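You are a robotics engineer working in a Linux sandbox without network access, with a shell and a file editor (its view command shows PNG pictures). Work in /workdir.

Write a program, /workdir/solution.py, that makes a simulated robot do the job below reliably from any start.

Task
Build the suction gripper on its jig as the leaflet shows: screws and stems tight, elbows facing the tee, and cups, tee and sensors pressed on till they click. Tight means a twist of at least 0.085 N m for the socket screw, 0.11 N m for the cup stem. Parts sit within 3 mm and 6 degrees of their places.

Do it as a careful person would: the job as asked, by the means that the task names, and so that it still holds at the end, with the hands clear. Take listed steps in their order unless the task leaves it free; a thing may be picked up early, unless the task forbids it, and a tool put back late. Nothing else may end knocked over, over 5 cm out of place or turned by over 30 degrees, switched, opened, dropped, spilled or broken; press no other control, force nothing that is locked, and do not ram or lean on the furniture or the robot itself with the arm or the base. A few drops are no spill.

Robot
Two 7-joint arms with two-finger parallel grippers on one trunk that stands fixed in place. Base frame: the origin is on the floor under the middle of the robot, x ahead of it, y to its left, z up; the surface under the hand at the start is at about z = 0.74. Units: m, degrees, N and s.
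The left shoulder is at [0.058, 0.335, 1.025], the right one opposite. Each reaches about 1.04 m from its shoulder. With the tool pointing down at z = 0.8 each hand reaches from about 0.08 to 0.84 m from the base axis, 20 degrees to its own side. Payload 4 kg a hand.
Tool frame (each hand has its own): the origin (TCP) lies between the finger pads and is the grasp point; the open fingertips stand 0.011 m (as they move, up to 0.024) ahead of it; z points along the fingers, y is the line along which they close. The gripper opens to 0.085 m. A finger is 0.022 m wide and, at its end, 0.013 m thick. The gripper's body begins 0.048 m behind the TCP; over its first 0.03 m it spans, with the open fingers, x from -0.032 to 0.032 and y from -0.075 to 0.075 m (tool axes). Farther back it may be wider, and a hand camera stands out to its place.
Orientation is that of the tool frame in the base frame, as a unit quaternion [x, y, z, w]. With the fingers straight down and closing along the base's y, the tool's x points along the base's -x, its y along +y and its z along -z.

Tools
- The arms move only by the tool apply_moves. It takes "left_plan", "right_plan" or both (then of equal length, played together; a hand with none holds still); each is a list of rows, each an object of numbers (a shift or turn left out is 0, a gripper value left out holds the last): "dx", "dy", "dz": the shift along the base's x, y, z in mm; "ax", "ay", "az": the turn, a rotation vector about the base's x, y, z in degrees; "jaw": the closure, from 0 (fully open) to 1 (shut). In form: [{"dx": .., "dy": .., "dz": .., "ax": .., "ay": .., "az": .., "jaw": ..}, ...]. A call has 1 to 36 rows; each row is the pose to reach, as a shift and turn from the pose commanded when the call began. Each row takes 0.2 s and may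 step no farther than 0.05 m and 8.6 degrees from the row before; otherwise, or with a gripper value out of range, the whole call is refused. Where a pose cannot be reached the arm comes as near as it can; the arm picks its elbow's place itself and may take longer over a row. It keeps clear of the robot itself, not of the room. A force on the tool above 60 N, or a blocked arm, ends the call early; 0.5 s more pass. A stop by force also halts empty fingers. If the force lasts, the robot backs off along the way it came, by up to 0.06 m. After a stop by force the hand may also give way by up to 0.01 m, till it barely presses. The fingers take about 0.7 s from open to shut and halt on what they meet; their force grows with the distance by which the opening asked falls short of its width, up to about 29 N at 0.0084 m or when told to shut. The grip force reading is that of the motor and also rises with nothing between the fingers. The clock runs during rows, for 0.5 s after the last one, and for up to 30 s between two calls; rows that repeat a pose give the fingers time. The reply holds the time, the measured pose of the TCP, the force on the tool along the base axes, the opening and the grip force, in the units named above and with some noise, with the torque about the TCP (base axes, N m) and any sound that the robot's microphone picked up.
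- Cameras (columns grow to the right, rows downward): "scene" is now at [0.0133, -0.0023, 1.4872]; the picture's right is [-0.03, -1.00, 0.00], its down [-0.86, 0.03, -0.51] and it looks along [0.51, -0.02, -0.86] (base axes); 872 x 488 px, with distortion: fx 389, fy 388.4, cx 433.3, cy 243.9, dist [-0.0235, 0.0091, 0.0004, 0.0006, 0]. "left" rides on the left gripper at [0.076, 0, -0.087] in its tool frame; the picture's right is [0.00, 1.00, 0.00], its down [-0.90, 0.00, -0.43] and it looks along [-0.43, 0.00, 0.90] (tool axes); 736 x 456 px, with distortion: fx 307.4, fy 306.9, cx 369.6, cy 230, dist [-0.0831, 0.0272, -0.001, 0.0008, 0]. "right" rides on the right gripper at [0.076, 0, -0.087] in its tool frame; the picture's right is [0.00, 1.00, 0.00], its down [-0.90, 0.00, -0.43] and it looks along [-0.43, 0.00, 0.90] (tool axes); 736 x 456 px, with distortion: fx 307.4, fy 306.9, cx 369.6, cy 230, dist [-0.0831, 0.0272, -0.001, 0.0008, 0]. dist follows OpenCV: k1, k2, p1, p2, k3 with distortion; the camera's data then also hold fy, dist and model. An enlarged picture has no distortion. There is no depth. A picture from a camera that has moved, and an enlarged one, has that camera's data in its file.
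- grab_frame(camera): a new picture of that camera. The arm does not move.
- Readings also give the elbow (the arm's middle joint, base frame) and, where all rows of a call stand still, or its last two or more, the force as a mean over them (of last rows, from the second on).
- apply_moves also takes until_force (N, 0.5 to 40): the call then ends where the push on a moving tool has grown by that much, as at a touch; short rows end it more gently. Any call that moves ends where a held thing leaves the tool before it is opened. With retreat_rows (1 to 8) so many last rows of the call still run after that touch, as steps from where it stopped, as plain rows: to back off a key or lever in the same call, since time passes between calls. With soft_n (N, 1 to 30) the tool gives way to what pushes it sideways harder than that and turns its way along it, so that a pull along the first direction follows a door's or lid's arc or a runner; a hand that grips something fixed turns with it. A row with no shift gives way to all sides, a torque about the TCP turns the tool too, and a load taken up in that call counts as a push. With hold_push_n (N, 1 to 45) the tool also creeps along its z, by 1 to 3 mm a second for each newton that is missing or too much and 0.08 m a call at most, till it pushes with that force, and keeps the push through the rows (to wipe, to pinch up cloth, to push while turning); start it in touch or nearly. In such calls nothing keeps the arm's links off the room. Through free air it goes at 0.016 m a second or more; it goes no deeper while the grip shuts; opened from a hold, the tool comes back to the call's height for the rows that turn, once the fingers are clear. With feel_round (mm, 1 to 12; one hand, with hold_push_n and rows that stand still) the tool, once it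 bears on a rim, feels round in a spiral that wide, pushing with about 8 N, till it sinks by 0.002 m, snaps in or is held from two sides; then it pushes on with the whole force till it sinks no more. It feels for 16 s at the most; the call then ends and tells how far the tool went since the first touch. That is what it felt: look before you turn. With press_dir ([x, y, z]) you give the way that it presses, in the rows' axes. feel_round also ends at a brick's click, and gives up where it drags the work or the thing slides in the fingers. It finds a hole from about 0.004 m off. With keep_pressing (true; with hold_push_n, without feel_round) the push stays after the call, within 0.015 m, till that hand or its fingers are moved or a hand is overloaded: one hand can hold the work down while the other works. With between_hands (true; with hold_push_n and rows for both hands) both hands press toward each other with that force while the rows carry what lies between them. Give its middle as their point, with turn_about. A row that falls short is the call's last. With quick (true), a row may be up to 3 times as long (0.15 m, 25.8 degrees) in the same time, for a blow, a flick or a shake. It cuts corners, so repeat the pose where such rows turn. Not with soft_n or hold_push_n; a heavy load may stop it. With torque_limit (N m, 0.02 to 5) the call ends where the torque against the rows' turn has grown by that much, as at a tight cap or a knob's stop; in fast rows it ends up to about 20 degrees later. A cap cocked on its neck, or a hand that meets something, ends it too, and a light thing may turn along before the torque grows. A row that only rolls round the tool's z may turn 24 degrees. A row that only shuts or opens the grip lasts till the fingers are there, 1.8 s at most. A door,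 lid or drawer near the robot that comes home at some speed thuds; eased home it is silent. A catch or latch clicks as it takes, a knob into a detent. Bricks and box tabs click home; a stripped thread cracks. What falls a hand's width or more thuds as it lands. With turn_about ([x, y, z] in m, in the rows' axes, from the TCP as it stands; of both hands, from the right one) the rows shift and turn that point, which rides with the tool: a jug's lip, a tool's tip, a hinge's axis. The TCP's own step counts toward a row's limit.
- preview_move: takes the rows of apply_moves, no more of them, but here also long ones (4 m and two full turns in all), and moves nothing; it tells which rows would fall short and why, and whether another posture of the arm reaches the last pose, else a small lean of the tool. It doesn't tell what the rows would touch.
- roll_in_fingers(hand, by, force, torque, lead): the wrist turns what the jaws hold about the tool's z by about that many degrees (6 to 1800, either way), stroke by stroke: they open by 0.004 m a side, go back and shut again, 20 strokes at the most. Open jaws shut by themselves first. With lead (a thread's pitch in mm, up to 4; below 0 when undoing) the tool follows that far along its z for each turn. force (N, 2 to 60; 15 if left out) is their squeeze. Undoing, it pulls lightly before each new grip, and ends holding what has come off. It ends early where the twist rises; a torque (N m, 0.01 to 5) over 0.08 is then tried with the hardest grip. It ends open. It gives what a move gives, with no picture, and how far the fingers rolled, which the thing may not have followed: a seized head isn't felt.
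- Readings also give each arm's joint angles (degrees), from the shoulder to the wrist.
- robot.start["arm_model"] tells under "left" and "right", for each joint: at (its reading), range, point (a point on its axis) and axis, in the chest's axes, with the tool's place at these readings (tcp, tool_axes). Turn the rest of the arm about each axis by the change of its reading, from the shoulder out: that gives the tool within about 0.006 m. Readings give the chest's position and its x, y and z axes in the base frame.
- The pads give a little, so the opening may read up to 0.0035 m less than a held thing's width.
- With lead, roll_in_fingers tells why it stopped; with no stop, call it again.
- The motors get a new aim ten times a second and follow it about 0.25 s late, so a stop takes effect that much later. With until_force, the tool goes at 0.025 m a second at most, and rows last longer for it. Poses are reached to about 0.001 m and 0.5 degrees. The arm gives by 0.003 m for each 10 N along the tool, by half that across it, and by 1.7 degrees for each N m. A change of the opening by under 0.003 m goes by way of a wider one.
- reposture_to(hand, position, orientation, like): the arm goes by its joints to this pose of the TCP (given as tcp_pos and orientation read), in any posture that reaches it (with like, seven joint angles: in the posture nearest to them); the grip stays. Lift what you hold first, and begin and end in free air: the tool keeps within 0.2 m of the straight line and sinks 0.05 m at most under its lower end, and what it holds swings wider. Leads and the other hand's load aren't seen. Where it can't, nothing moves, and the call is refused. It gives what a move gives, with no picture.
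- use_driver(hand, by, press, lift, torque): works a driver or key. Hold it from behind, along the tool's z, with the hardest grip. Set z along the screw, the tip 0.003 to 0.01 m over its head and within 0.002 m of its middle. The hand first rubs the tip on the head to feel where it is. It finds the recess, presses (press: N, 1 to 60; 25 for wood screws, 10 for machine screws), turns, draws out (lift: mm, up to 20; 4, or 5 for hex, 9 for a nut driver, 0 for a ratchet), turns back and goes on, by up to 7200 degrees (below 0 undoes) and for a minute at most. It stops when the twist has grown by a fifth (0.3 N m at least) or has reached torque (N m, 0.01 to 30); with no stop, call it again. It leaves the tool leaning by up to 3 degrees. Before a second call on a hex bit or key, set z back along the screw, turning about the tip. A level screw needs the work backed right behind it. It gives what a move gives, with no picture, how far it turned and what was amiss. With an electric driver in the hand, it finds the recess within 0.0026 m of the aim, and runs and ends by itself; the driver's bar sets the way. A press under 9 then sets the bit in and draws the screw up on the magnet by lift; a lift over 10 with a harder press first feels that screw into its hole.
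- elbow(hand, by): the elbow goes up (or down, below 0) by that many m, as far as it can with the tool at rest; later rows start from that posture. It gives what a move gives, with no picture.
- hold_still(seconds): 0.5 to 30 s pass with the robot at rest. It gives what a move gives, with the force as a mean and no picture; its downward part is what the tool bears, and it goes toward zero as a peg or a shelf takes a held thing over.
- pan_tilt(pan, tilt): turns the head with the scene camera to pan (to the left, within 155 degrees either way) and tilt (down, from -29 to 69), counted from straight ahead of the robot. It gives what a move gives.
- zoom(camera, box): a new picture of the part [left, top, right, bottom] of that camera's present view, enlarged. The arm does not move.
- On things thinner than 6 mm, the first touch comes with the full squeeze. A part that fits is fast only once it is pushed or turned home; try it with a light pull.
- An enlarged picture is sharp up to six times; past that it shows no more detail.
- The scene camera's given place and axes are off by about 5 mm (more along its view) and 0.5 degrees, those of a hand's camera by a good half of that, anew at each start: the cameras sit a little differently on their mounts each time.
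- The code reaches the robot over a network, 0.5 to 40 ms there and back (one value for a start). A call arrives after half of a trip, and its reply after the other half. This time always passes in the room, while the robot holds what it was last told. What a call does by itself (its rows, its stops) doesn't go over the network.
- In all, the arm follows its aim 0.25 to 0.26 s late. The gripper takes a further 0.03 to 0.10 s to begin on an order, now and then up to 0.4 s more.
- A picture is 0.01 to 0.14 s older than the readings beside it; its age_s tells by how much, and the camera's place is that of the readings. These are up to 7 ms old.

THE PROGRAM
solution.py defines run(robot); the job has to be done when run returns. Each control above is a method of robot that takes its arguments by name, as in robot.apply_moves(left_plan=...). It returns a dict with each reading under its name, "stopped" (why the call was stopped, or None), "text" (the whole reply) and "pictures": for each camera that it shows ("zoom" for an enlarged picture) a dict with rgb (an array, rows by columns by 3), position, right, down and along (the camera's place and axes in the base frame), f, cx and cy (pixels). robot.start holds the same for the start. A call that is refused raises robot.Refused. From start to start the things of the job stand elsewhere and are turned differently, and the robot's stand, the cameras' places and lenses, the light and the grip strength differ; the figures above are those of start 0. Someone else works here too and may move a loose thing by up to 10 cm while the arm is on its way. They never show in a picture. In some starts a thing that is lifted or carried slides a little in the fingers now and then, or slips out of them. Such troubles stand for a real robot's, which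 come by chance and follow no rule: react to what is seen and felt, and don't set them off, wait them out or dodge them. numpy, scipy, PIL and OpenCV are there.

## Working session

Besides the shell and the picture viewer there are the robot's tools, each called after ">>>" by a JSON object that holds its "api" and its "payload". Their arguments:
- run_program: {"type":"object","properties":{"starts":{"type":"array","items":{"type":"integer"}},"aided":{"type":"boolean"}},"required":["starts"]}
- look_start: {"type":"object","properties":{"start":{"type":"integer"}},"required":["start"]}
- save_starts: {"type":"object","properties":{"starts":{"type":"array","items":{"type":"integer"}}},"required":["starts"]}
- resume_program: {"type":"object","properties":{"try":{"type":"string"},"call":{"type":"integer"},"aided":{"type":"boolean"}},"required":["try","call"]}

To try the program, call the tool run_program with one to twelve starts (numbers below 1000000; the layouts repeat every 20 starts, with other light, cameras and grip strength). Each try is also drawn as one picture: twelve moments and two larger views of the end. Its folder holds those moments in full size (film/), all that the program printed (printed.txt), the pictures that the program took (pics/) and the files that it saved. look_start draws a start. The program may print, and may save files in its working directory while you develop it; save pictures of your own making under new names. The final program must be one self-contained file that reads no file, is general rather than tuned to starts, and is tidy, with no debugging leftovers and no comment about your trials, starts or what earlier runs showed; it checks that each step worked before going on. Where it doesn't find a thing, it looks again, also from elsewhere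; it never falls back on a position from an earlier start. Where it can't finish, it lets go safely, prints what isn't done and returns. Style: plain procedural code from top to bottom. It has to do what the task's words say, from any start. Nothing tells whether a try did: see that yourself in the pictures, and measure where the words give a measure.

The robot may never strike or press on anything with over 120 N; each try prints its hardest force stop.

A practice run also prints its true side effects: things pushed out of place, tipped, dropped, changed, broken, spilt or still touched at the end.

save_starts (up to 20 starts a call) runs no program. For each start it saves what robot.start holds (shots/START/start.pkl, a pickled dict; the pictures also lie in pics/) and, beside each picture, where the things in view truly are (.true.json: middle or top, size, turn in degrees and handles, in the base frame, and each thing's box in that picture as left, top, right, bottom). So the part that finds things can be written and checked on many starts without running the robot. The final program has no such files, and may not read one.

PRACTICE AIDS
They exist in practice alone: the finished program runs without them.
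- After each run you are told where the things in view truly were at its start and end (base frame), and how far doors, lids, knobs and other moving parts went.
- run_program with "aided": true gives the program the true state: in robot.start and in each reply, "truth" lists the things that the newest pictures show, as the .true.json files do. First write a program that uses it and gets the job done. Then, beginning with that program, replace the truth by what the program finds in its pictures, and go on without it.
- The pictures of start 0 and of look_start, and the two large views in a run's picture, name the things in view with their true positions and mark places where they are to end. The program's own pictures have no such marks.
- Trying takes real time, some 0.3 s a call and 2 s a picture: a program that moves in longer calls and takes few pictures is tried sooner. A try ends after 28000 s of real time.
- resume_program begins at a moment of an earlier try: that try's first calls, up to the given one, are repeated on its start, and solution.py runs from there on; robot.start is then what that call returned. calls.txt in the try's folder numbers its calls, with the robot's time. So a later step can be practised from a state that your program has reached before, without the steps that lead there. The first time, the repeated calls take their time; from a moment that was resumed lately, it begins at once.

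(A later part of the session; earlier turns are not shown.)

View /workdir/v/m0.png

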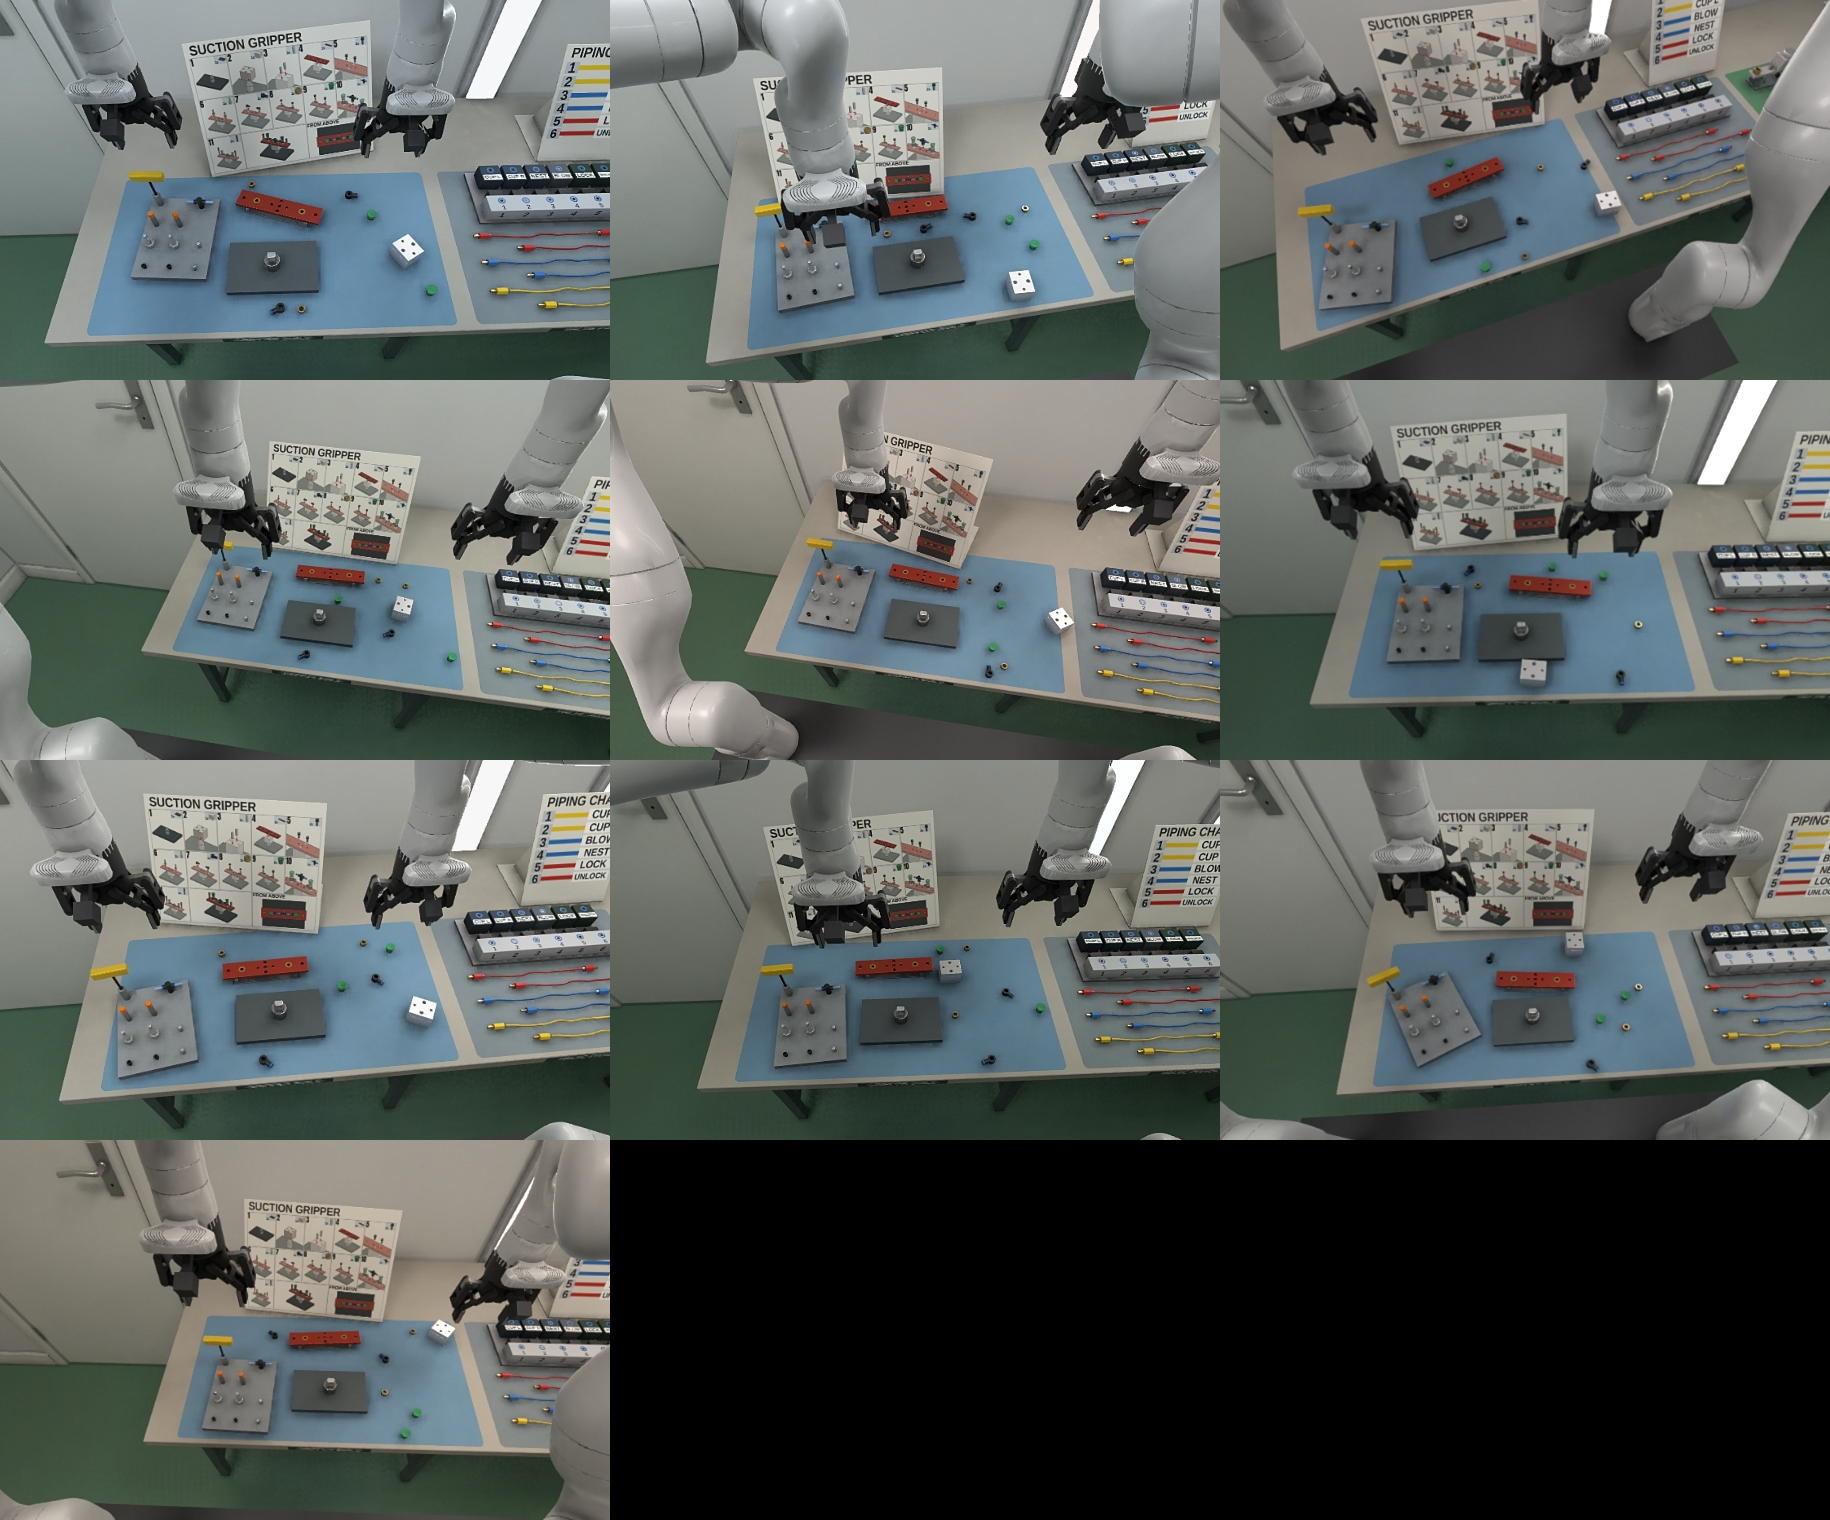

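View /workdir/v/m1.png

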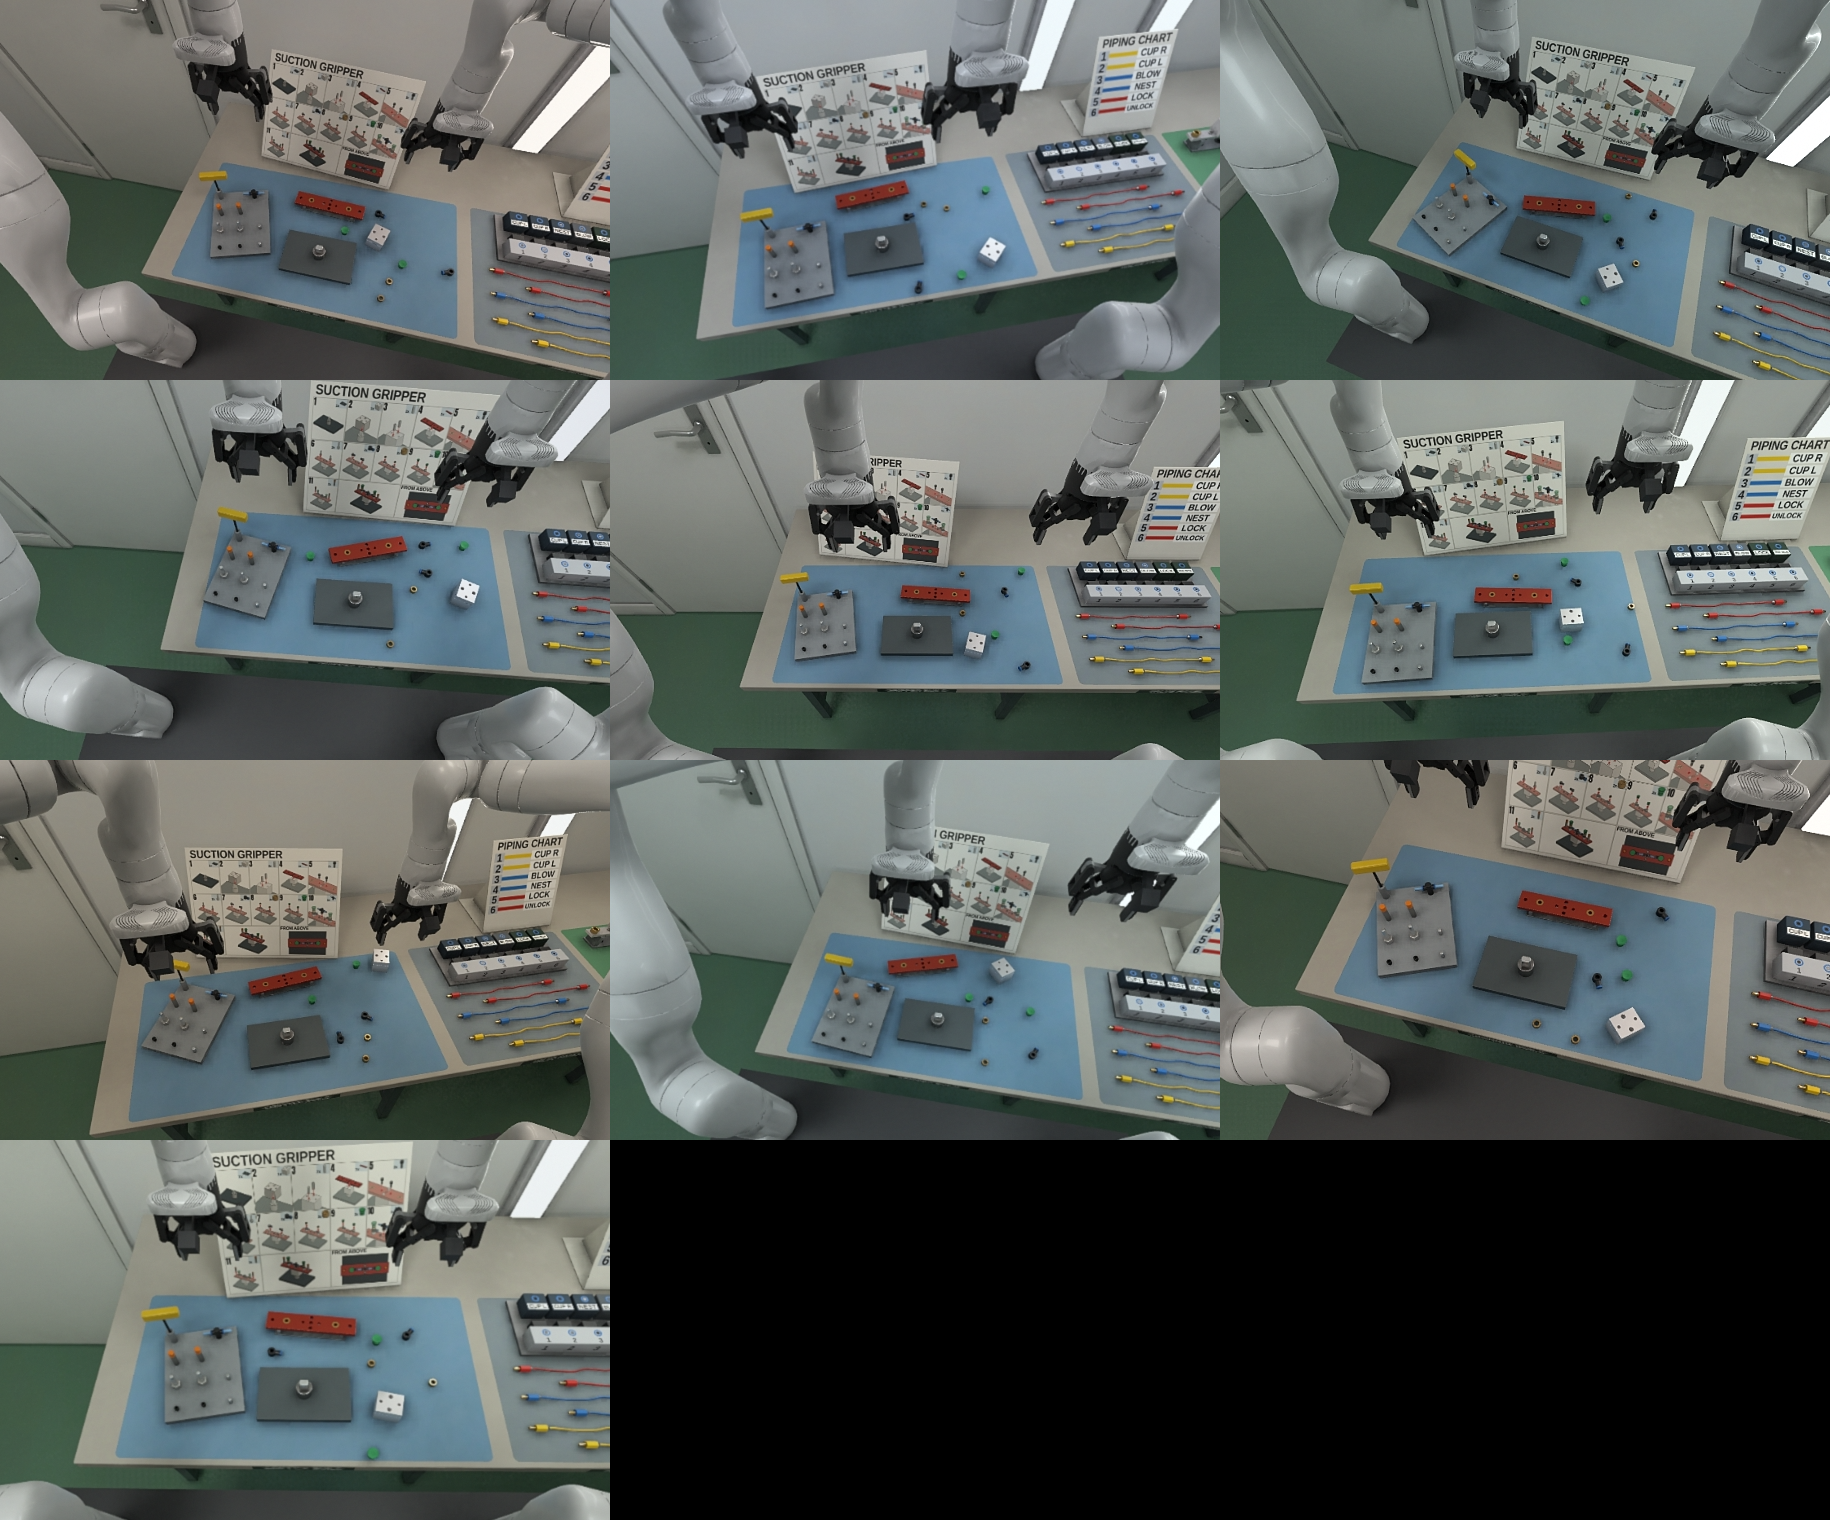

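```bash
cd /workdir; cat > stats.py <<'EOF'
import pickle, json, numpy as np
for i in range(20):
    s=pickle.load(open(f'shots/{i}/start.pkl','rb'))
    T={}
    for c in ('scene','left','right'):
        for t in json.load(open(f'shots/{i}/pics/000_{c}.true.json'))['things']:
            T[(t['name'],tuple(t['centre']))]=t
    out=[]
    for (n,c),t in sorted(T.items()):
        if n in ('head block','cross bar','banjo elbow','brass spacer','suction cup'):
            out.append(f"{n.split()[1][:3]}({c[0]:.2f},{c[1]:.2f})" + (f"/{t['yaw']:.0f}" if n in('cross bar',) else ''))
    st=[t for (n,c),t in T.items() if n=='cup stem']
    print(i,len(T),'z',st[0]['foot_top_z'][0],'tray',st[0]['centre'][:2],st[0]['yaw'],' '.join(out))
    print('    L',s['left_tcp_pos'],s['left_orientation'],'R',s['right_tcp_pos'],s['head pan, tilt'],s['chest position'], s['pictures']['left']['f'], s['pictures']['scene']['f'])
EOF
python3 stats.py
```

```text
0 16 z 0.747 tray [0.469, 0.319] -93.0 elb(0.31,0.04) elb(0.60,-0.14) spa(0.31,-0.01) spa(0.64,0.10) bar(0.56,0.04)/-108 blo(0.43,-0.24) cup(0.34,-0.28) cup(0.54,-0.18)
    L [0.5401, 0.2616, 0.9921] [0.0, 1.0, -0.001, -0.001] R [0.5132, -0.1759, 0.9827] [-1.9, 59.2] [0.0006, 0.0002, 1.0254] 307.4 389.0
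1 16 z 0.747 tray [0.473, 0.186] -86.0 elb(0.56,-0.14) elb(0.58,-0.25) spa(0.56,-0.04) spa(0.58,-0.40) bar(0.62,-0.10)/-90 blo(0.36,-0.31) cup(0.47,-0.38) cup(0.55,-0.34)
    L [0.3756, 0.0336, 1.0191] [0.0, 1.0, -0.001, 0.0] R [0.459, -0.3653, 1.0633] [-9.3, 55.8] [0.0004, -0.0009, 1.0249] 307.4 383.4
2 16 z 0.747 tray [0.388, 0.312] -103.0 elb(0.38,-0.14) elb(0.49,-0.36) spa(0.29,-0.12) spa(0.52,-0.25) bar(0.55,-0.05)/-82 blo(0.35,-0.36) cup(0.29,-0.02) cup(0.62,-0.02)
    L [0.5216, 0.1527, 0.9971] [0.0, 1.0, 0.001, 0.0] R [0.4793, -0.2563, 0.9995] [-19.3, 65.3] [-0.0001, -0.001, 1.0241] 307.4 334.1
3 16 z 0.747 tray [0.545, 0.35] -92.0 elb(0.41,0.07) elb(0.50,-0.14) spa(0.68,-0.18) spa(0.69,-0.10) bar(0.68,0.04)/-89 blo(0.58,-0.17) cup(0.45,-0.29) cup(0.59,0.01)
    L [0.4196, 0.1886, 1.0839] [-0.001, 1.0, 0.0, 0.0] R [0.4856, -0.2418, 1.0681] [8.9, 56.4] [-0.0, -0.0002, 1.0253] 307.4 330.6
4 16 z 0.747 tray [0.437, 0.354] -93.0 elb(0.30,-0.13) elb(0.56,-0.15) spa(0.32,-0.17) spa(0.57,-0.07) bar(0.56,0.07)/-95 blo(0.46,-0.31) cup(0.36,-0.14) cup(0.50,-0.16)
    L [0.5144, 0.1785, 0.9842] [-0.001, 1.0, 0.0, 0.0] R [0.4735, -0.2664, 1.0853] [8.9, 61.5] [0.0, 0.0004, 1.0238] 307.4 311.4
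5 16 z 0.747 tray [0.479, 0.272] -89.0 elb(0.35,-0.21) elb(0.66,0.13) spa(0.49,-0.27) spa(0.61,0.11) bar(0.60,-0.07)/-97 blo(0.36,-0.02) cup(0.63,-0.21) cup(0.67,-0.08)
    L [0.4922, 0.2314, 1.0496] [0.0, 1.0, 0.0, 0.001] R [0.44, -0.133, 1.0501] [-0.7, 56.9] [-0.0005, -0.0009, 1.0251] 307.4 376.6
6 16 z 0.747 tray [0.424, 0.319] -81.0 elb(0.35,0.04) elb(0.54,-0.24) spa(0.65,0.13) spa(0.66,-0.22) bar(0.59,0.03)/-88 blo(0.43,-0.31) cup(0.52,-0.15) cup(0.63,-0.28)
    L [0.4892, 0.235, 1.0301] [-0.002, 1.0, 0.0, 0.001] R [0.492, -0.2301, 0.99] [-5.5, 57.5] [-0.0001, -0.0006, 1.0241] 307.4 391.0
7 16 z 0.747 tray [0.429, 0.264] -86.0 elb(0.35,-0.20) elb(0.53,-0.27) spa(0.47,-0.13) spa(0.69,-0.19) bar(0.62,0.01)/-88 blo(0.59,-0.13) cup(0.48,-0.34) cup(0.68,-0.11)
    L [0.4526, 0.0833, 1.0388] [0.0, 1.0, 0.0, 0.0] R [0.4862, -0.2442, 1.0437] [-2.3, 56.7] [-0.0012, 0.0, 1.0247] 307.4 361.5
8 16 z 0.747 tray [0.34, 0.228] -64.0 elb(0.24,-0.18) elb(0.56,0.05) spa(0.33,-0.28) spa(0.44,-0.33) bar(0.47,-0.07)/-95 blo(0.58,-0.18) cup(0.35,-0.22) cup(0.41,-0.29)
    L [0.4447, 0.1172, 1.0508] [-0.001, 1.0, 0.001, 0.0] R [0.453, -0.3004, 1.0504] [-3.9, 61.5] [0.0004, 0.0004, 1.0248] 307.4 335.2
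9 16 z 0.747 tray [0.42, 0.23] -92.0 elb(0.57,-0.20) elb(0.65,0.11) spa(0.46,-0.19) spa(0.68,-0.30) bar(0.63,-0.04)/-86 blo(0.66,-0.37) cup(0.34,-0.23) cup(0.40,-0.27)
    L [0.4285, 0.1659, 1.0914] [0.0, 1.0, 0.0, 0.0] R [0.497, -0.3395, 0.9928] [1.4, 58.3] [-0.0008, 0.0011, 1.0248] 307.4 330.9
10 16 z 0.747 tray [0.373, 0.329] -72.0 elb(0.39,-0.29) elb(0.53,-0.10) spa(0.28,-0.13) spa(0.33,-0.14) bar(0.52,0.05)/-93 blo(0.45,-0.10) cup(0.39,-0.17) cup(0.45,-0.01)
    L [0.4797, 0.2577, 1.0789] [0.0, 1.0, 0.0, 0.0] R [0.5213, -0.1518, 0.992] [12.8, 62.6] [0.0002, -0.0002, 1.0247] 307.4 304.2
11 16 z 0.747 tray [0.381, 0.268] -87.0 elb(0.29,-0.07) elb(0.50,-0.08) spa(0.51,-0.19) spa(0.53,-0.13) bar(0.58,0.01)/-85 blo(0.34,-0.26) cup(0.30,-0.18) cup(0.54,-0.31)
    L [0.5107, 0.1875, 1.0345] [0.0, 1.0, 0.0, 0.0] R [0.4269, -0.171, 1.0881] [-9.8, 61.0] [-0.0002, 0.0001, 1.0246] 307.4 328.4
12 16 z 0.747 tray [0.372, 0.408] -114.0 elb(0.44,-0.09) elb(0.57,-0.16) spa(0.40,-0.14) spa(0.60,-0.08) bar(0.49,0.10)/-75 blo(0.33,-0.09) cup(0.25,-0.05) cup(0.50,-0.04)
    L [0.4828, 0.2495, 1.0225] [-0.001, 1.0, 0.0, 0.0] R [0.4425, -0.1249, 1.0479] [20.3, 63.6] [0.0009, 0.0005, 1.0239] 307.4 309.8
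13 16 z 0.747 tray [0.409, 0.226] -103.0 elb(0.46,-0.28) elb(0.55,-0.29) spa(0.26,-0.19) spa(0.41,-0.25) bar(0.51,-0.13)/-74 blo(0.40,-0.37) cup(0.49,0.01) cup(0.55,-0.39)
    L [0.449, 0.1005, 1.0487] [0.0, 1.0, 0.0, 0.0] R [0.4705, -0.2711, 1.0052] [4.3, 68.8] [0.0001, 0.0001, 1.0249] 307.4 332.0
14 16 z 0.747 tray [0.463, 0.306] -81.0 elb(0.37,-0.28) elb(0.61,-0.26) spa(0.54,-0.13) spa(0.68,-0.14) bar(0.59,-0.05)/-95 blo(0.42,-0.15) cup(0.46,-0.21) cup(0.69,-0.32)
    L [0.4475, 0.1027, 1.0899] [0.001, 1.0, 0.0, 0.0] R [0.4723, -0.2715, 1.0871] [0.8, 57.0] [-0.0007, -0.0007, 1.0258] 307.4 321.0
15 16 z 0.747 tray [0.372, 0.328] -88.0 elb(0.35,-0.27) elb(0.56,-0.17) spa(0.48,-0.31) spa(0.59,-0.01) bar(0.52,-0.00)/-93 blo(0.43,-0.14) cup(0.38,-0.13) cup(0.63,-0.15)
    L [0.5044, 0.2024, 1.0072] [0.0, 1.0, 0.0, 0.0] R [0.5016, -0.2118, 1.0583] [-3.2, 60.1] [0.0004, -0.0003, 1.0247] 307.4 340.1
16 16 z 0.747 tray [0.564, 0.247] -116.0 elb(0.45,-0.18) elb(0.50,-0.27) spa(0.38,-0.23) spa(0.44,-0.25) bar(0.65,-0.07)/-83 blo(0.68,-0.35) cup(0.57,-0.13) cup(0.68,-0.28)
    L [0.4442, 0.1193, 1.0604] [-0.001, 1.0, -0.001, 0.0] R [0.5351, -0.3165, 0.984] [-10.0, 53.5] [0.0005, -0.0004, 1.0248] 307.4 349.0
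17 16 z 0.747 tray [0.333, 0.276] -95.0 elb(0.32,-0.25) elb(0.45,-0.13) spa(0.28,-0.13) spa(0.39,-0.13) bar(0.54,0.06)/-73 blo(0.55,-0.16) cup(0.43,-0.24) cup(0.45,-0.08)
    L [0.451, 0.0861, 1.043] [-0.001, 1.0, 0.0, -0.001] R [0.4763, -0.259, 1.0801] [8.9, 61.6] [-0.0003, 0.0005, 1.024] 307.4 306.9
18 16 z 0.747 tray [0.357, 0.394] -67.0 elb(0.38,-0.05) elb(0.57,-0.15) spa(0.24,-0.03) spa(0.26,0.05) bar(0.52,0.05)/-90 blo(0.29,-0.11) cup(0.40,-0.10) cup(0.48,-0.08)
    L [0.477, 0.2594, 1.0435] [-0.001, 1.0, 0.0, 0.001] R [0.5202, -0.1571, 0.9951] [14.5, 68.2] [0.0006, 0.0007, 1.0245] 307.4 396.2
19 16 z 0.747 tray [0.374, 0.265] -80.0 elb(0.46,0.07) elb(0.51,-0.23) spa(0.39,-0.27) spa(0.44,-0.14) bar(0.53,-0.01)/-95 blo(0.33,-0.17) cup(0.23,-0.13) cup(0.49,-0.16)
    L [0.5182, 0.1645, 0.9849] [0.0, 1.0, 0.0, 0.0] R [0.5051, -0.2039, 0.989] [0.5, 63.0] [-0.0004, -0.0004, 1.0257] 307.4 397.2
```

View /workdir/runs/001_start0/film.png

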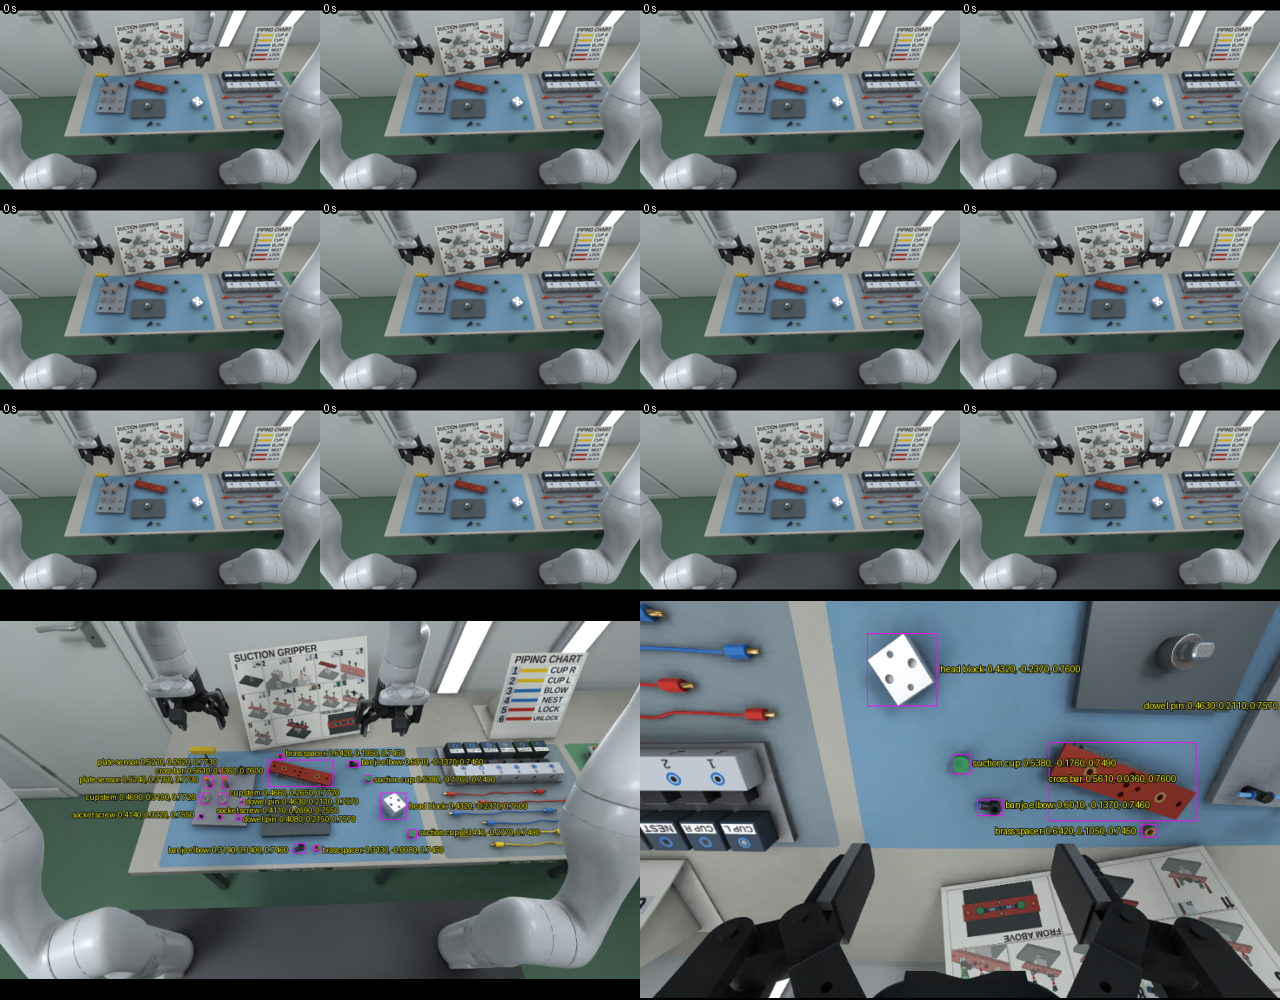

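```bash
cd /workdir; cat > solution.py <<'EOF'
import numpy as np, pickle, time, os
from scipy.spatial.transform import Rotation as Rot
def down(yaw):
    return Rot.from_euler('z',yaw,degrees=True)*Rot.from_quat([0,1,0,0])
def run(robot):
    print(os.getcwd(), os.listdir('.'))
    S={'r':robot.start}
    log=[]
    def rec(tag,r):
        log.append((tag,{k:v for k,v in r.items() if k!='pictures'},{k:dict(v) for k,v in r.get('pictures',{}).items()}))
    def go(hand,p,yaw,jaw=None):
        r=S['r']
        p0=np.array(r[hand+'_tcp_pos']); R0=Rot.from_quat(r[hand+'_orientation'])
        d=(np.array(p)-p0)*1000; rv=np.degrees((down(yaw)*R0.inv()).as_rotvec())
        n=int(max(np.linalg.norm(d)/35,np.linalg.norm(rv)/8,1))+1
        rows=[]
        for i in range(1,n+1):
            f=i/n
            row=dict(dx=d[0]*f,dy=d[1]*f,dz=d[2]*f,ax=rv[0]*f,ay=rv[1]*f,az=rv[2]*f)
            if jaw is not None: row['jaw']=jaw
            rows.append(row)
        t=time.time()
        S['r']=robot.apply_moves(**{hand+'_plan':rows})
        print('go',hand,p,yaw,'->',S['r'][hand+'_tcp_pos'],S['r'][hand+'_orientation'],S['r'][hand+'_joint angles'],'t',round(time.time()-t,2),list(S['r']['pictures']),S['r']['stopped'])
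        return S['r']
    r=go('right',[0.45,-0.3,1.0],0)
    print(r['text'])
    r=go('left',[0.42,0.04,0.88],0)
    for i in range(6):
        t=time.time()
        r=robot.hold_still(seconds=0.5)
        print(round(time.time()-t,2),r['left_tcp_pos'],r['left_orientation'],r['left_wrist_force'],r['left_ft_torque'],r['left_opening'],r['left_joint angles'])
    print(r['text'])
    for i in range(3):
        t=time.time()
        r=robot.grab_frame(camera='left')
        print(round(time.time()-t,2),{k:v for k,v in r['pictures']['left'].items() if k!='rgb'}, list(r))
        rec('g',r)
    print(r['text'])
    for i in range(3):
        t=time.time()
        r=robot.zoom(camera='left',box=[300,190,440,280])
        print(round(time.time()-t,2),{k:v for k,v in r['pictures']['zoom'].items() if k!='rgb'}, list(r))
        rec('z',r)
    print(r['text'])
    for yaw in (-90,-45,45,90):
        r=go('left',[0.42,0.04,0.88],yaw)
        r=robot.grab_frame(camera='left'); rec('g',r)
    r=go('left',[0.42,0.04,0.88],0,jaw=1)
    r=robot.grab_frame(camera='left'); rec('g',r)
    print(robot.hold_still(seconds=0.5)['text'])
    pickle.dump(log,open('log.pkl','wb'))
EOF
```

```text
(no output)
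```

>>> {"api": "run_program", "payload": {"starts": [0]}}

```text
start 0: the program ran to its end; ended at 24 s after 25 calls; force stops 0; side effects: none; picture: runs/003_start0/film.png
truly, at the start (base frame, m): head block middle [0.432, -0.237, 0.76], turned -149.0 degrees; cross bar middle [0.561, 0.036, 0.76], turned -108.0 degrees; dowel pin middle [0.408, 0.215, 0.757], turned -93.0 degrees; banjo elbow middle [0.314, 0.04, 0.746], turned 118.0 degrees; brass spacer middle [0.313, -0.008, 0.745], turned -120.0 degrees; dowel pin middle [0.463, 0.211, 0.757], turned -93.0 degrees; banjo elbow middle [0.601, -0.137, 0.746], turned -100.0 degrees; brass spacer middle [0.642, 0.105, 0.745], turned 146.0 degrees; socket screw middle [0.414, 0.322, 0.755], turned -93.0 degrees; socket screw middle [0.411, 0.269, 0.755], turned -93.0 degrees; cup stem middle [0.469, 0.319, 0.772], turned -93.0 degrees; cup stem middle [0.466, 0.265, 0.772], turned -93.0 degrees; suction cup middle [0.538, -0.176, 0.749], turned -25.0 degrees; suction cup middle [0.344, -0.277, 0.749], turned 108.0 degrees; plate sensor middle [0.524, 0.316, 0.773], turned -93.0 degrees; plate sensor middle [0.521, 0.262, 0.773], turned -93.0 degrees
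truly, at the end (base frame, m): head block middle [0.432, -0.237, 0.76], turned -149.0 degrees; cross bar middle [0.561, 0.036, 0.76], turned -108.0 degrees; dowel pin middle [0.408, 0.215, 0.757], turned -93.0 degrees; banjo elbow middle [0.314, 0.04, 0.746], turned 118.0 degrees; brass spacer middle [0.313, -0.008, 0.745], turned -120.0 degrees; dowel pin middle [0.463, 0.211, 0.757], turned -93.0 degrees; banjo elbow middle [0.601, -0.137, 0.746], turned -100.0 degrees; brass spacer middle [0.642, 0.105, 0.745], turned 146.0 degrees; socket screw middle [0.414, 0.322, 0.755], turned -93.0 degrees; socket screw middle [0.411, 0.269, 0.755], turned -93.0 degrees; cup stem middle [0.469, 0.319, 0.772], turned -93.0 degrees; cup stem middle [0.466, 0.265, 0.772], turned -93.0 degrees; suction cup middle [0.538, -0.176, 0.749], turned -25.0 degrees; suction cup middle [0.344, -0.277, 0.749], turned 108.0 degrees; plate sensor middle [0.524, 0.316, 0.773], turned -93.0 degrees; plate sensor middle [0.521, 0.262, 0.773], turned -93.0 degrees
own': array([0.9024, 0.0011, 0.4308]), 'along': array([ 4.308e-01,  8.000e-04, -9.024e-01]), 'f': 1539.2, 'cx': 366.1, 'cy': 201.5, 'age_s': 0.046} ['stopped', 'text', '5.01 times; it has an f, cx and cy of its own', 'pictures']
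0.71 {'position': array([0.3443, 0.0394, 0.9658]), 'right': array([-1.4e-03,  1.0e+00,  2.0e-04]), 'down': array([0.9024, 0.0011, 0.4308]), 'along': array([ 4.308e-01,  8.000e-04, -9.024e-01]), 'f': 1539.2, 'cx': 366.1, 'cy': 201.5, 'age_s': 0.043} ['stopped', 'text', '5.01 times; it has an f, cx and cy of its own', 'pictures']
0.78 {'position': array([0.3443, 0.0394, 0.9658]), 'right': array([-1.4e-03,  1.0e+00,  2.0e-04]), 'down': array([0.9024, 0.0011, 0.4308]), 'along': array([ 4.308e-01,  8.000e-04, -9.024e-01]), 'f': 1539.2, 'cx': 366.1, 'cy': 201.5, 'age_s': 0.04} ['stopped', 'text', '5.01 times; it has an f, cx and cy of its own', 'pictures']
5.01 times; it has an f, cx and cy of its own
go left [0.42, 0.04, 0.88] -90 -> [0.4193, 0.0412, 0.8801] [0.709, 0.705, -0.001, 0.001] [-2.0, 68.6, -92.4, 96.4, 68.5, 89.7, 175.4] t 2.46 [] None
go left [0.42, 0.04, 0.88] -45 -> [0.421, 0.0399, 0.8808] [0.38, 0.925, 0.001, -0.002] [-1.5, 63.8, -86.2, 95.5, 64.1, 84.4, 132.8] t 1.05 [] None
go left [0.42, 0.04, 0.88] 45 -> [0.4205, 0.0396, 0.8793] [-0.382, 0.924, 0.001, 0.002] [0.8, 51.6, -69.6, 96.3, 51.6, 70.3, 52.1] t 1.46 [] None
go left [0.42, 0.04, 0.88] 90 -> [0.4192, 0.0409, 0.8792] [0.708, -0.706, -0.001, -0.001] [3.7, 46.2, -60.5, 96.3, 44.1, 64.7, 12.8] t 1.4 [] None
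go left [0.42, 0.04, 0.88] 0 -> [0.4196, 0.0387, 0.8806] [0.003, 1.0, -0.002, -0.002] [-1.3, 57.9, -78.7, 95.9, 58.2, 77.1, 92.6] t 1.96 [] None
clock: 23.6
left_tcp_pos: [0.4196, 0.0387, 0.8807]
left_orientation: [0.001, 1.0, -0.002, -0.002]
left_wrist_force: [0.2, -0.5, -0.8]
left_mean force: [0.08, -0.01, 0.03]
left_ft_torque: [0.0, -0.02, -0.01]
left_opening: 0.0001
left_gripper_force: 23.0
left_joint angles: [-1.2, 57.9, -78.7, 95.9, 58.2, 77.1, 92.4]
left_elbow: [0.4138, 0.347, 1.254]
right_tcp_pos: [0.4508, -0.299, 1.0006]
right_orientation: [0.0, 1.0, 0.0, 0.002]
right_wrist_force: [0.2, -0.4, -0.8]
right_mean force: [0.28, -0.11, 0.07]
right_ft_torque: [-0.01, 0.04, -0.01]
right_opening: 0.0852
right_gripper_force: 0.1
right_joint angles: [-31.6, 20.4, -48.4, 97.9, 16.2, 69.0, 159.1]
right_elbow: [0.1755, -0.4113, 1.4197]
chest position: [0.0006, 0.0002, 1.0254]
chest axes: [[1.0, 0.0, 0.0], [0.0, 1.0, 0.0], [0.0, 0.0, 1.0]]
head pan, tilt: [-1.9, 59.2]
```

```bash
cd /workdir; d=$(ls -d runs/* | tail -1); ls $d $d/pics; cat $d/printed.txt; cat $d/calls.txt
```

```text
runs/003_start0:
calls.txt
film
film.png
log.pkl
pics
printed.txt
solution.py

runs/003_start0/pics:
000_left.json
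000_left.png
000_right.json
000_right.png
000_scene.json
000_scene.png
010_left.json
010_left.png
011_left.json
011_left.png
012_left.json
012_left.png
013_zoom.json
013_zoom.png
014_zoom.json
014_zoom.png
015_zoom.json
015_zoom.png
018_left.json
018_left.png
020_left.json
020_left.png
022_left.json
022_left.png
025_left.json
025_left.png
027_left.json
027_left.png
/workdir/runs/003_start0 ['.link', 'solution.py', 'printed.txt', 'pics']
go right [0.45, -0.3, 1.0] 0 -> [0.4506, -0.2989, 1.0008] [-0.001, 1.0, 0.002, 0.001] [-31.8, 20.2, -48.5, 98.0, 16.0, 68.8, 159.3] t 0.98 [] None
clock: 1.6
left_tcp_pos: [0.5401, 0.2615, 0.9921]
left_orientation: [-0.001, 1.0, -0.001, -0.001]
left_wrist_force: [0.3, -0.1, 0.2]
left_ft_torque: [0.02, -0.01, 0.01]
left_opening: 0.0853
left_gripper_force: 0.1
left_joint angles: [-18.9, 33.7, -45.8, 80.9, 24.2, 75.5, 151.9]
left_elbow: [0.2755, 0.4118, 1.3795]
right_tcp_pos: [0.4506, -0.2989, 1.0008]
right_orientation: [-0.001, 1.0, 0.002, 0.001]
right_wrist_force: [-0.4, 0.0, 0.1]
right_ft_torque: [-0.04, -0.03, -0.01]
right_opening: 0.0852
right_gripper_force: 0.0
right_joint angles: [-31.8, 20.2, -48.5, 98.0, 16.0, 68.8, 159.3]
right_elbow: [0.1771, -0.4134, 1.4207]
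right joints allow a turn about the tool's z of: [360.0, -70.0]
chest position: [0.0006, 0.0002, 1.0254]
chest axes: [[1.0, 0.0, 0.0], [0.0, 1.0, 0.0], [0.0, 0.0, 1.0]]
head pan, tilt: [-1.9, 59.2]
go left [0.42, 0.04, 0.88] 0 -> [0.4213, 0.0394, 0.8794] [-0.001, 1.0, 0.001, 0.0] [12.7, 38.3, -41.4, 96.3, 29.4, 57.0, 115.4] t 1.1 [] None
0.52 [0.4211, 0.0394, 0.8796] [0.0, 1.0, 0.001, 0.0] [-0.9, 0.2, 0.2] [-0.01, 0.0, 0.0] 0.0853 [12.5, 38.2, -41.5, 96.4, 29.4, 56.8, 115.5]
0.67 [0.4211, 0.0393, 0.8796] [-0.001, 1.0, 0.001, 0.0] [0.2, 0.1, 0.2] [0.02, 0.01, 0.01] 0.0853 [12.5, 38.2, -41.5, 96.4, 29.4, 56.8, 115.5]
1.46 [0.4212, 0.0393, 0.8796] [-0.001, 1.0, 0.001, 0.0] [0.2, -0.7, -0.9] [0.0, 0.0, -0.02] 0.0853 [12.5, 38.2, -41.5, 96.4, 29.4, 56.8, 115.5]
0.5 [0.4212, 0.0393, 0.8796] [-0.001, 1.0, 0.001, 0.0] [0.6, 0.2, 0.7] [-0.02, -0.02, 0.02] 0.0853 [12.5, 38.2, -41.5, 96.4, 29.4, 56.8, 115.5]
0.56 [0.4212, 0.0393, 0.8796] [-0.001, 1.0, 0.001, 0.0] [0.8, -0.3, -0.3] [0.0, 0.02, 0.01] 0.0853 [12.5, 38.2, -41.5, 96.4, 29.4, 56.8, 115.5]
0.62 [0.4212, 0.0393, 0.8796] [-0.001, 1.0, 0.001, 0.0] [0.4, -0.1, 0.4] [-0.01, -0.01, -0.02] 0.0853 [12.5, 38.2, -41.5, 96.4, 29.4, 56.8, 115.5]
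clock: 9.8
left_tcp_pos: [0.4212, 0.0393, 0.8796]
left_orientation: [-0.001, 1.0, 0.001, 0.0]
left_wrist_force: [0.4, -0.1, 0.4]
left_mean force: [-0.02, 0.13, 0.14]
left_ft_torque: [-0.01, -0.01, -0.02]
left_opening: 0.0853
left_gripper_force: 0.0
left_joint angles: [12.5, 38.2, -41.5, 96.4, 29.4, 56.8, 115.5]
left_elbow: [0.3109, 0.2775, 1.3575]
right_tcp_pos: [0.4508, -0.299, 1.0007]
right_orientation: [0.0, 1.0, 0.0, 0.002]
right_wrist_force: [0.8, -0.7, 0.0]
right_mean force: [-0.03, 0.13, 0.33]
right_ft_torque: [0.01, -0.02, 0.01]
right_opening: 0.0852
right_gripper_force: 0.1
right_joint angles: [-31.6, 20.4, -48.4, 97.9, 16.2, 69.0, 159.1]
right_elbow: [0.1755, -0.4113, 1.4197]
chest position: [0.0006, 0.0002, 1.0254]
chest axes: [[1.0, 0.0, 0.0], [0.0, 1.0, 0.0], [0.0, 0.0, 1.0]]
head pan, tilt: [-1.9, 59.2]
1.21 {'position': array([0.3443, 0.0394, 0.9658]), 'right': array([-1.4e-03,  1.0e+00,  1.0e-04]), 'down': array([0.9024, 0.0011, 0.4308]), 'along': array([ 4.308e-01,  7.000e-04, -9.024e-01]), 'f': 307.4, 'cx': 369.6, 'cy': 230.0, 'fy': 306.9, 'dist': array([-0.0831,  0.0272, -0.001 ,  0.0008,  0.    ]), 'model': 'radial', 'age_s': 0.022} ['stopped', 'text', 'taken', 'pictures']
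0.88 {'position': array([0.3443, 0.0394, 0.9658]), 'right': array([-1.4e-03,  1.0e+00,  2.0e-04]), 'down': array([0.9024, 0.0011, 0.4308]), 'along': array([ 4.308e-01,  7.000e-04, -9.024e-01]), 'f': 307.4, 'cx': 369.6, 'cy': 230.0, 'fy': 306.9, 'dist': array([-0.0831,  0.0272, -0.001 ,  0.0008,  0.    ]), 'model': 'radial', 'age_s': 0.019} ['stopped', 'text', 'taken', 'pictures']
0.83 {'position': array([0.3443, 0.0394, 0.9658]), 'right': array([-1.4e-03,  1.0e+00,  2.0e-04]), 'down': array([0.9024, 0.0011, 0.4308]), 'along': array([ 4.308e-01,  7.000e-04, -9.024e-01]), 'f': 307.4, 'cx': 369.6, 'cy': 230.0, 'fy': 306.9, 'dist': array([-0.0831,  0.0272, -0.001 ,  0.0008,  0.    ]), 'model': 'radial', 'age_s': 0.039} ['stopped', 'text', 'taken', 'pictures']
taken
0.78 {'position': array([0.3443, 0.0394, 0.9658]), 'right': array([-1.4e-03,  1.0e+00,  2.0e-04]), 'down': array([0.9024, 0.0011, 0.4308]), 'along': array([ 4.308e-01,  8.000e-04, -9.024e-01]), 'f': 1539.2, 'cx': 366.1, 'cy': 201.5, 'age_s': 0.046} ['stopped', 'text', '5.01 times; it has an f, cx and cy of its own', 'pictures']
0.71 {'position': array([0.3443, 0.0394, 0.9658]), 'right': array([-1.4e-03,  1.0e+00,  2.0e-04]), 'down': array([0.9024, 0.0011, 0.4308]), 'along': array([ 4.308e-01,  8.000e-04, -9.024e-01]), 'f': 1539.2, 'cx': 366.1, 'cy': 201.5, 'age_s': 0.043} ['stopped', 'text', '5.01 times; it has an f, cx and cy of its own', 'pictures']
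0.78 {'position': array([0.3443, 0.0394, 0.9658]), 'right': array([-1.4e-03,  1.0e+00,  2.0e-04]), 'down': array([0.9024, 0.0011, 0.4308]), 'along': array([ 4.308e-01,  8.000e-04, -9.024e-01]), 'f': 1539.2, 'cx': 366.1, 'cy': 201.5, 'age_s': 0.04} ['stopped', 'text', '5.01 times; it has an f, cx and cy of its own', 'pictures']
5.01 times; it has an f, cx and cy of its own
go left [0.42, 0.04, 0.88] -90 -> [0.4193, 0.0412, 0.8801] [0.709, 0.705, -0.001, 0.001] [-2.0, 68.6, -92.4, 96.4, 68.5, 89.7, 175.4] t 2.46 [] None
go left [0.42, 0.04, 0.88] -45 -> [0.421, 0.0399, 0.8808] [0.38, 0.925, 0.001, -0.002] [-1.5, 63.8, -86.2, 95.5, 64.1, 84.4, 132.8] t 1.05 [] None
go left [0.42, 0.04, 0.88] 45 -> [0.4205, 0.0396, 0.8793] [-0.382, 0.924, 0.001, 0.002] [0.8, 51.6, -69.6, 96.3, 51.6, 70.3, 52.1] t 1.46 [] None
go left [0.42, 0.04, 0.88] 90 -> [0.4192, 0.0409, 0.8792] [0.708, -0.706, -0.001, -0.001] [3.7, 46.2, -60.5, 96.3, 44.1, 64.7, 12.8] t 1.4 [] None
go left [0.42, 0.04, 0.88] 0 -> [0.4196, 0.0387, 0.8806] [0.003, 1.0, -0.002, -0.002] [-1.3, 57.9, -78.7, 95.9, 58.2, 77.1, 92.6] t 1.96 [] None
clock: 23.6
left_tcp_pos: [0.4196, 0.0387, 0.8807]
left_orientation: [0.001, 1.0, -0.002, -0.002]
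left_wrist_force: [0.2, -0.5, -0.8]
left_mean force: [0.08, -0.01, 0.03]
left_ft_torque: [0.0, -0.02, -0.01]
left_opening: 0.0001
left_gripper_force: 23.0
left_joint angles: [-1.2, 57.9, -78.7, 95.9, 58.2, 77.1, 92.4]
left_elbow: [0.4138, 0.347, 1.254]
right_tcp_pos: [0.4508, -0.299, 1.0006]
right_orientation: [0.0, 1.0, 0.0, 0.002]
right_wrist_force: [0.2, -0.4, -0.8]
right_mean force: [0.28, -0.11, 0.07]
right_ft_torque: [-0.01, 0.04, -0.01]
right_opening: 0.0852
right_gripper_force: 0.1
right_joint angles: [-31.6, 20.4, -48.4, 97.9, 16.2, 69.0, 159.1]
right_elbow: [0.1755, -0.4113, 1.4197]
chest position: [0.0006, 0.0002, 1.0254]
chest axes: [[1.0, 0.0, 0.0], [0.0, 1.0, 0.0], [0.0, 0.0, 1.0]]
head pan, tilt: [-1.9, 59.2]
1 1.6 s apply_moves
2 3.7 s apply_moves
3 4.7 s hold_still
4 5.7 s hold_still
5 6.8 s hold_still
6 7.8 s hold_still
7 8.8 s hold_still
8 9.8 s hold_still
9 9.8 s grab_frame
10 9.9 s grab_frame
11 9.9 s grab_frame
12 9.9 s zoom
13 9.9 s zoom
14 10.0 s zoom
15 13.1 s apply_moves
16 13.1 s grab_frame
17 14.8 s apply_moves
18 14.9 s grab_frame
19 17.8 s apply_moves
20 17.8 s grab_frame
21 19.6 s apply_moves
22 19.6 s grab_frame
23 22.5 s apply_moves
24 22.5 s grab_frame
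25 23.6 s hold_still
```

```bash
cd /workdir; python3 -c "
from PIL import Image; import numpy as np
d='runs/003_start0/pics/'
a=[np.array(Image.open(d+n).convert('RGB'))[:456,:736] for n in ['010_left.png','013_zoom.png','018_left.png','027_left.png']]
a=[np.pad(x,((0,456-x.shape[0]),(0,736-x.shape[1]),(0,0))) for x in a]
Image.fromarray(np.vstack([np.hstack(a[:2]),np.hstack(a[2:])])).save('v/a.png')"
```

```text
(no output)
```

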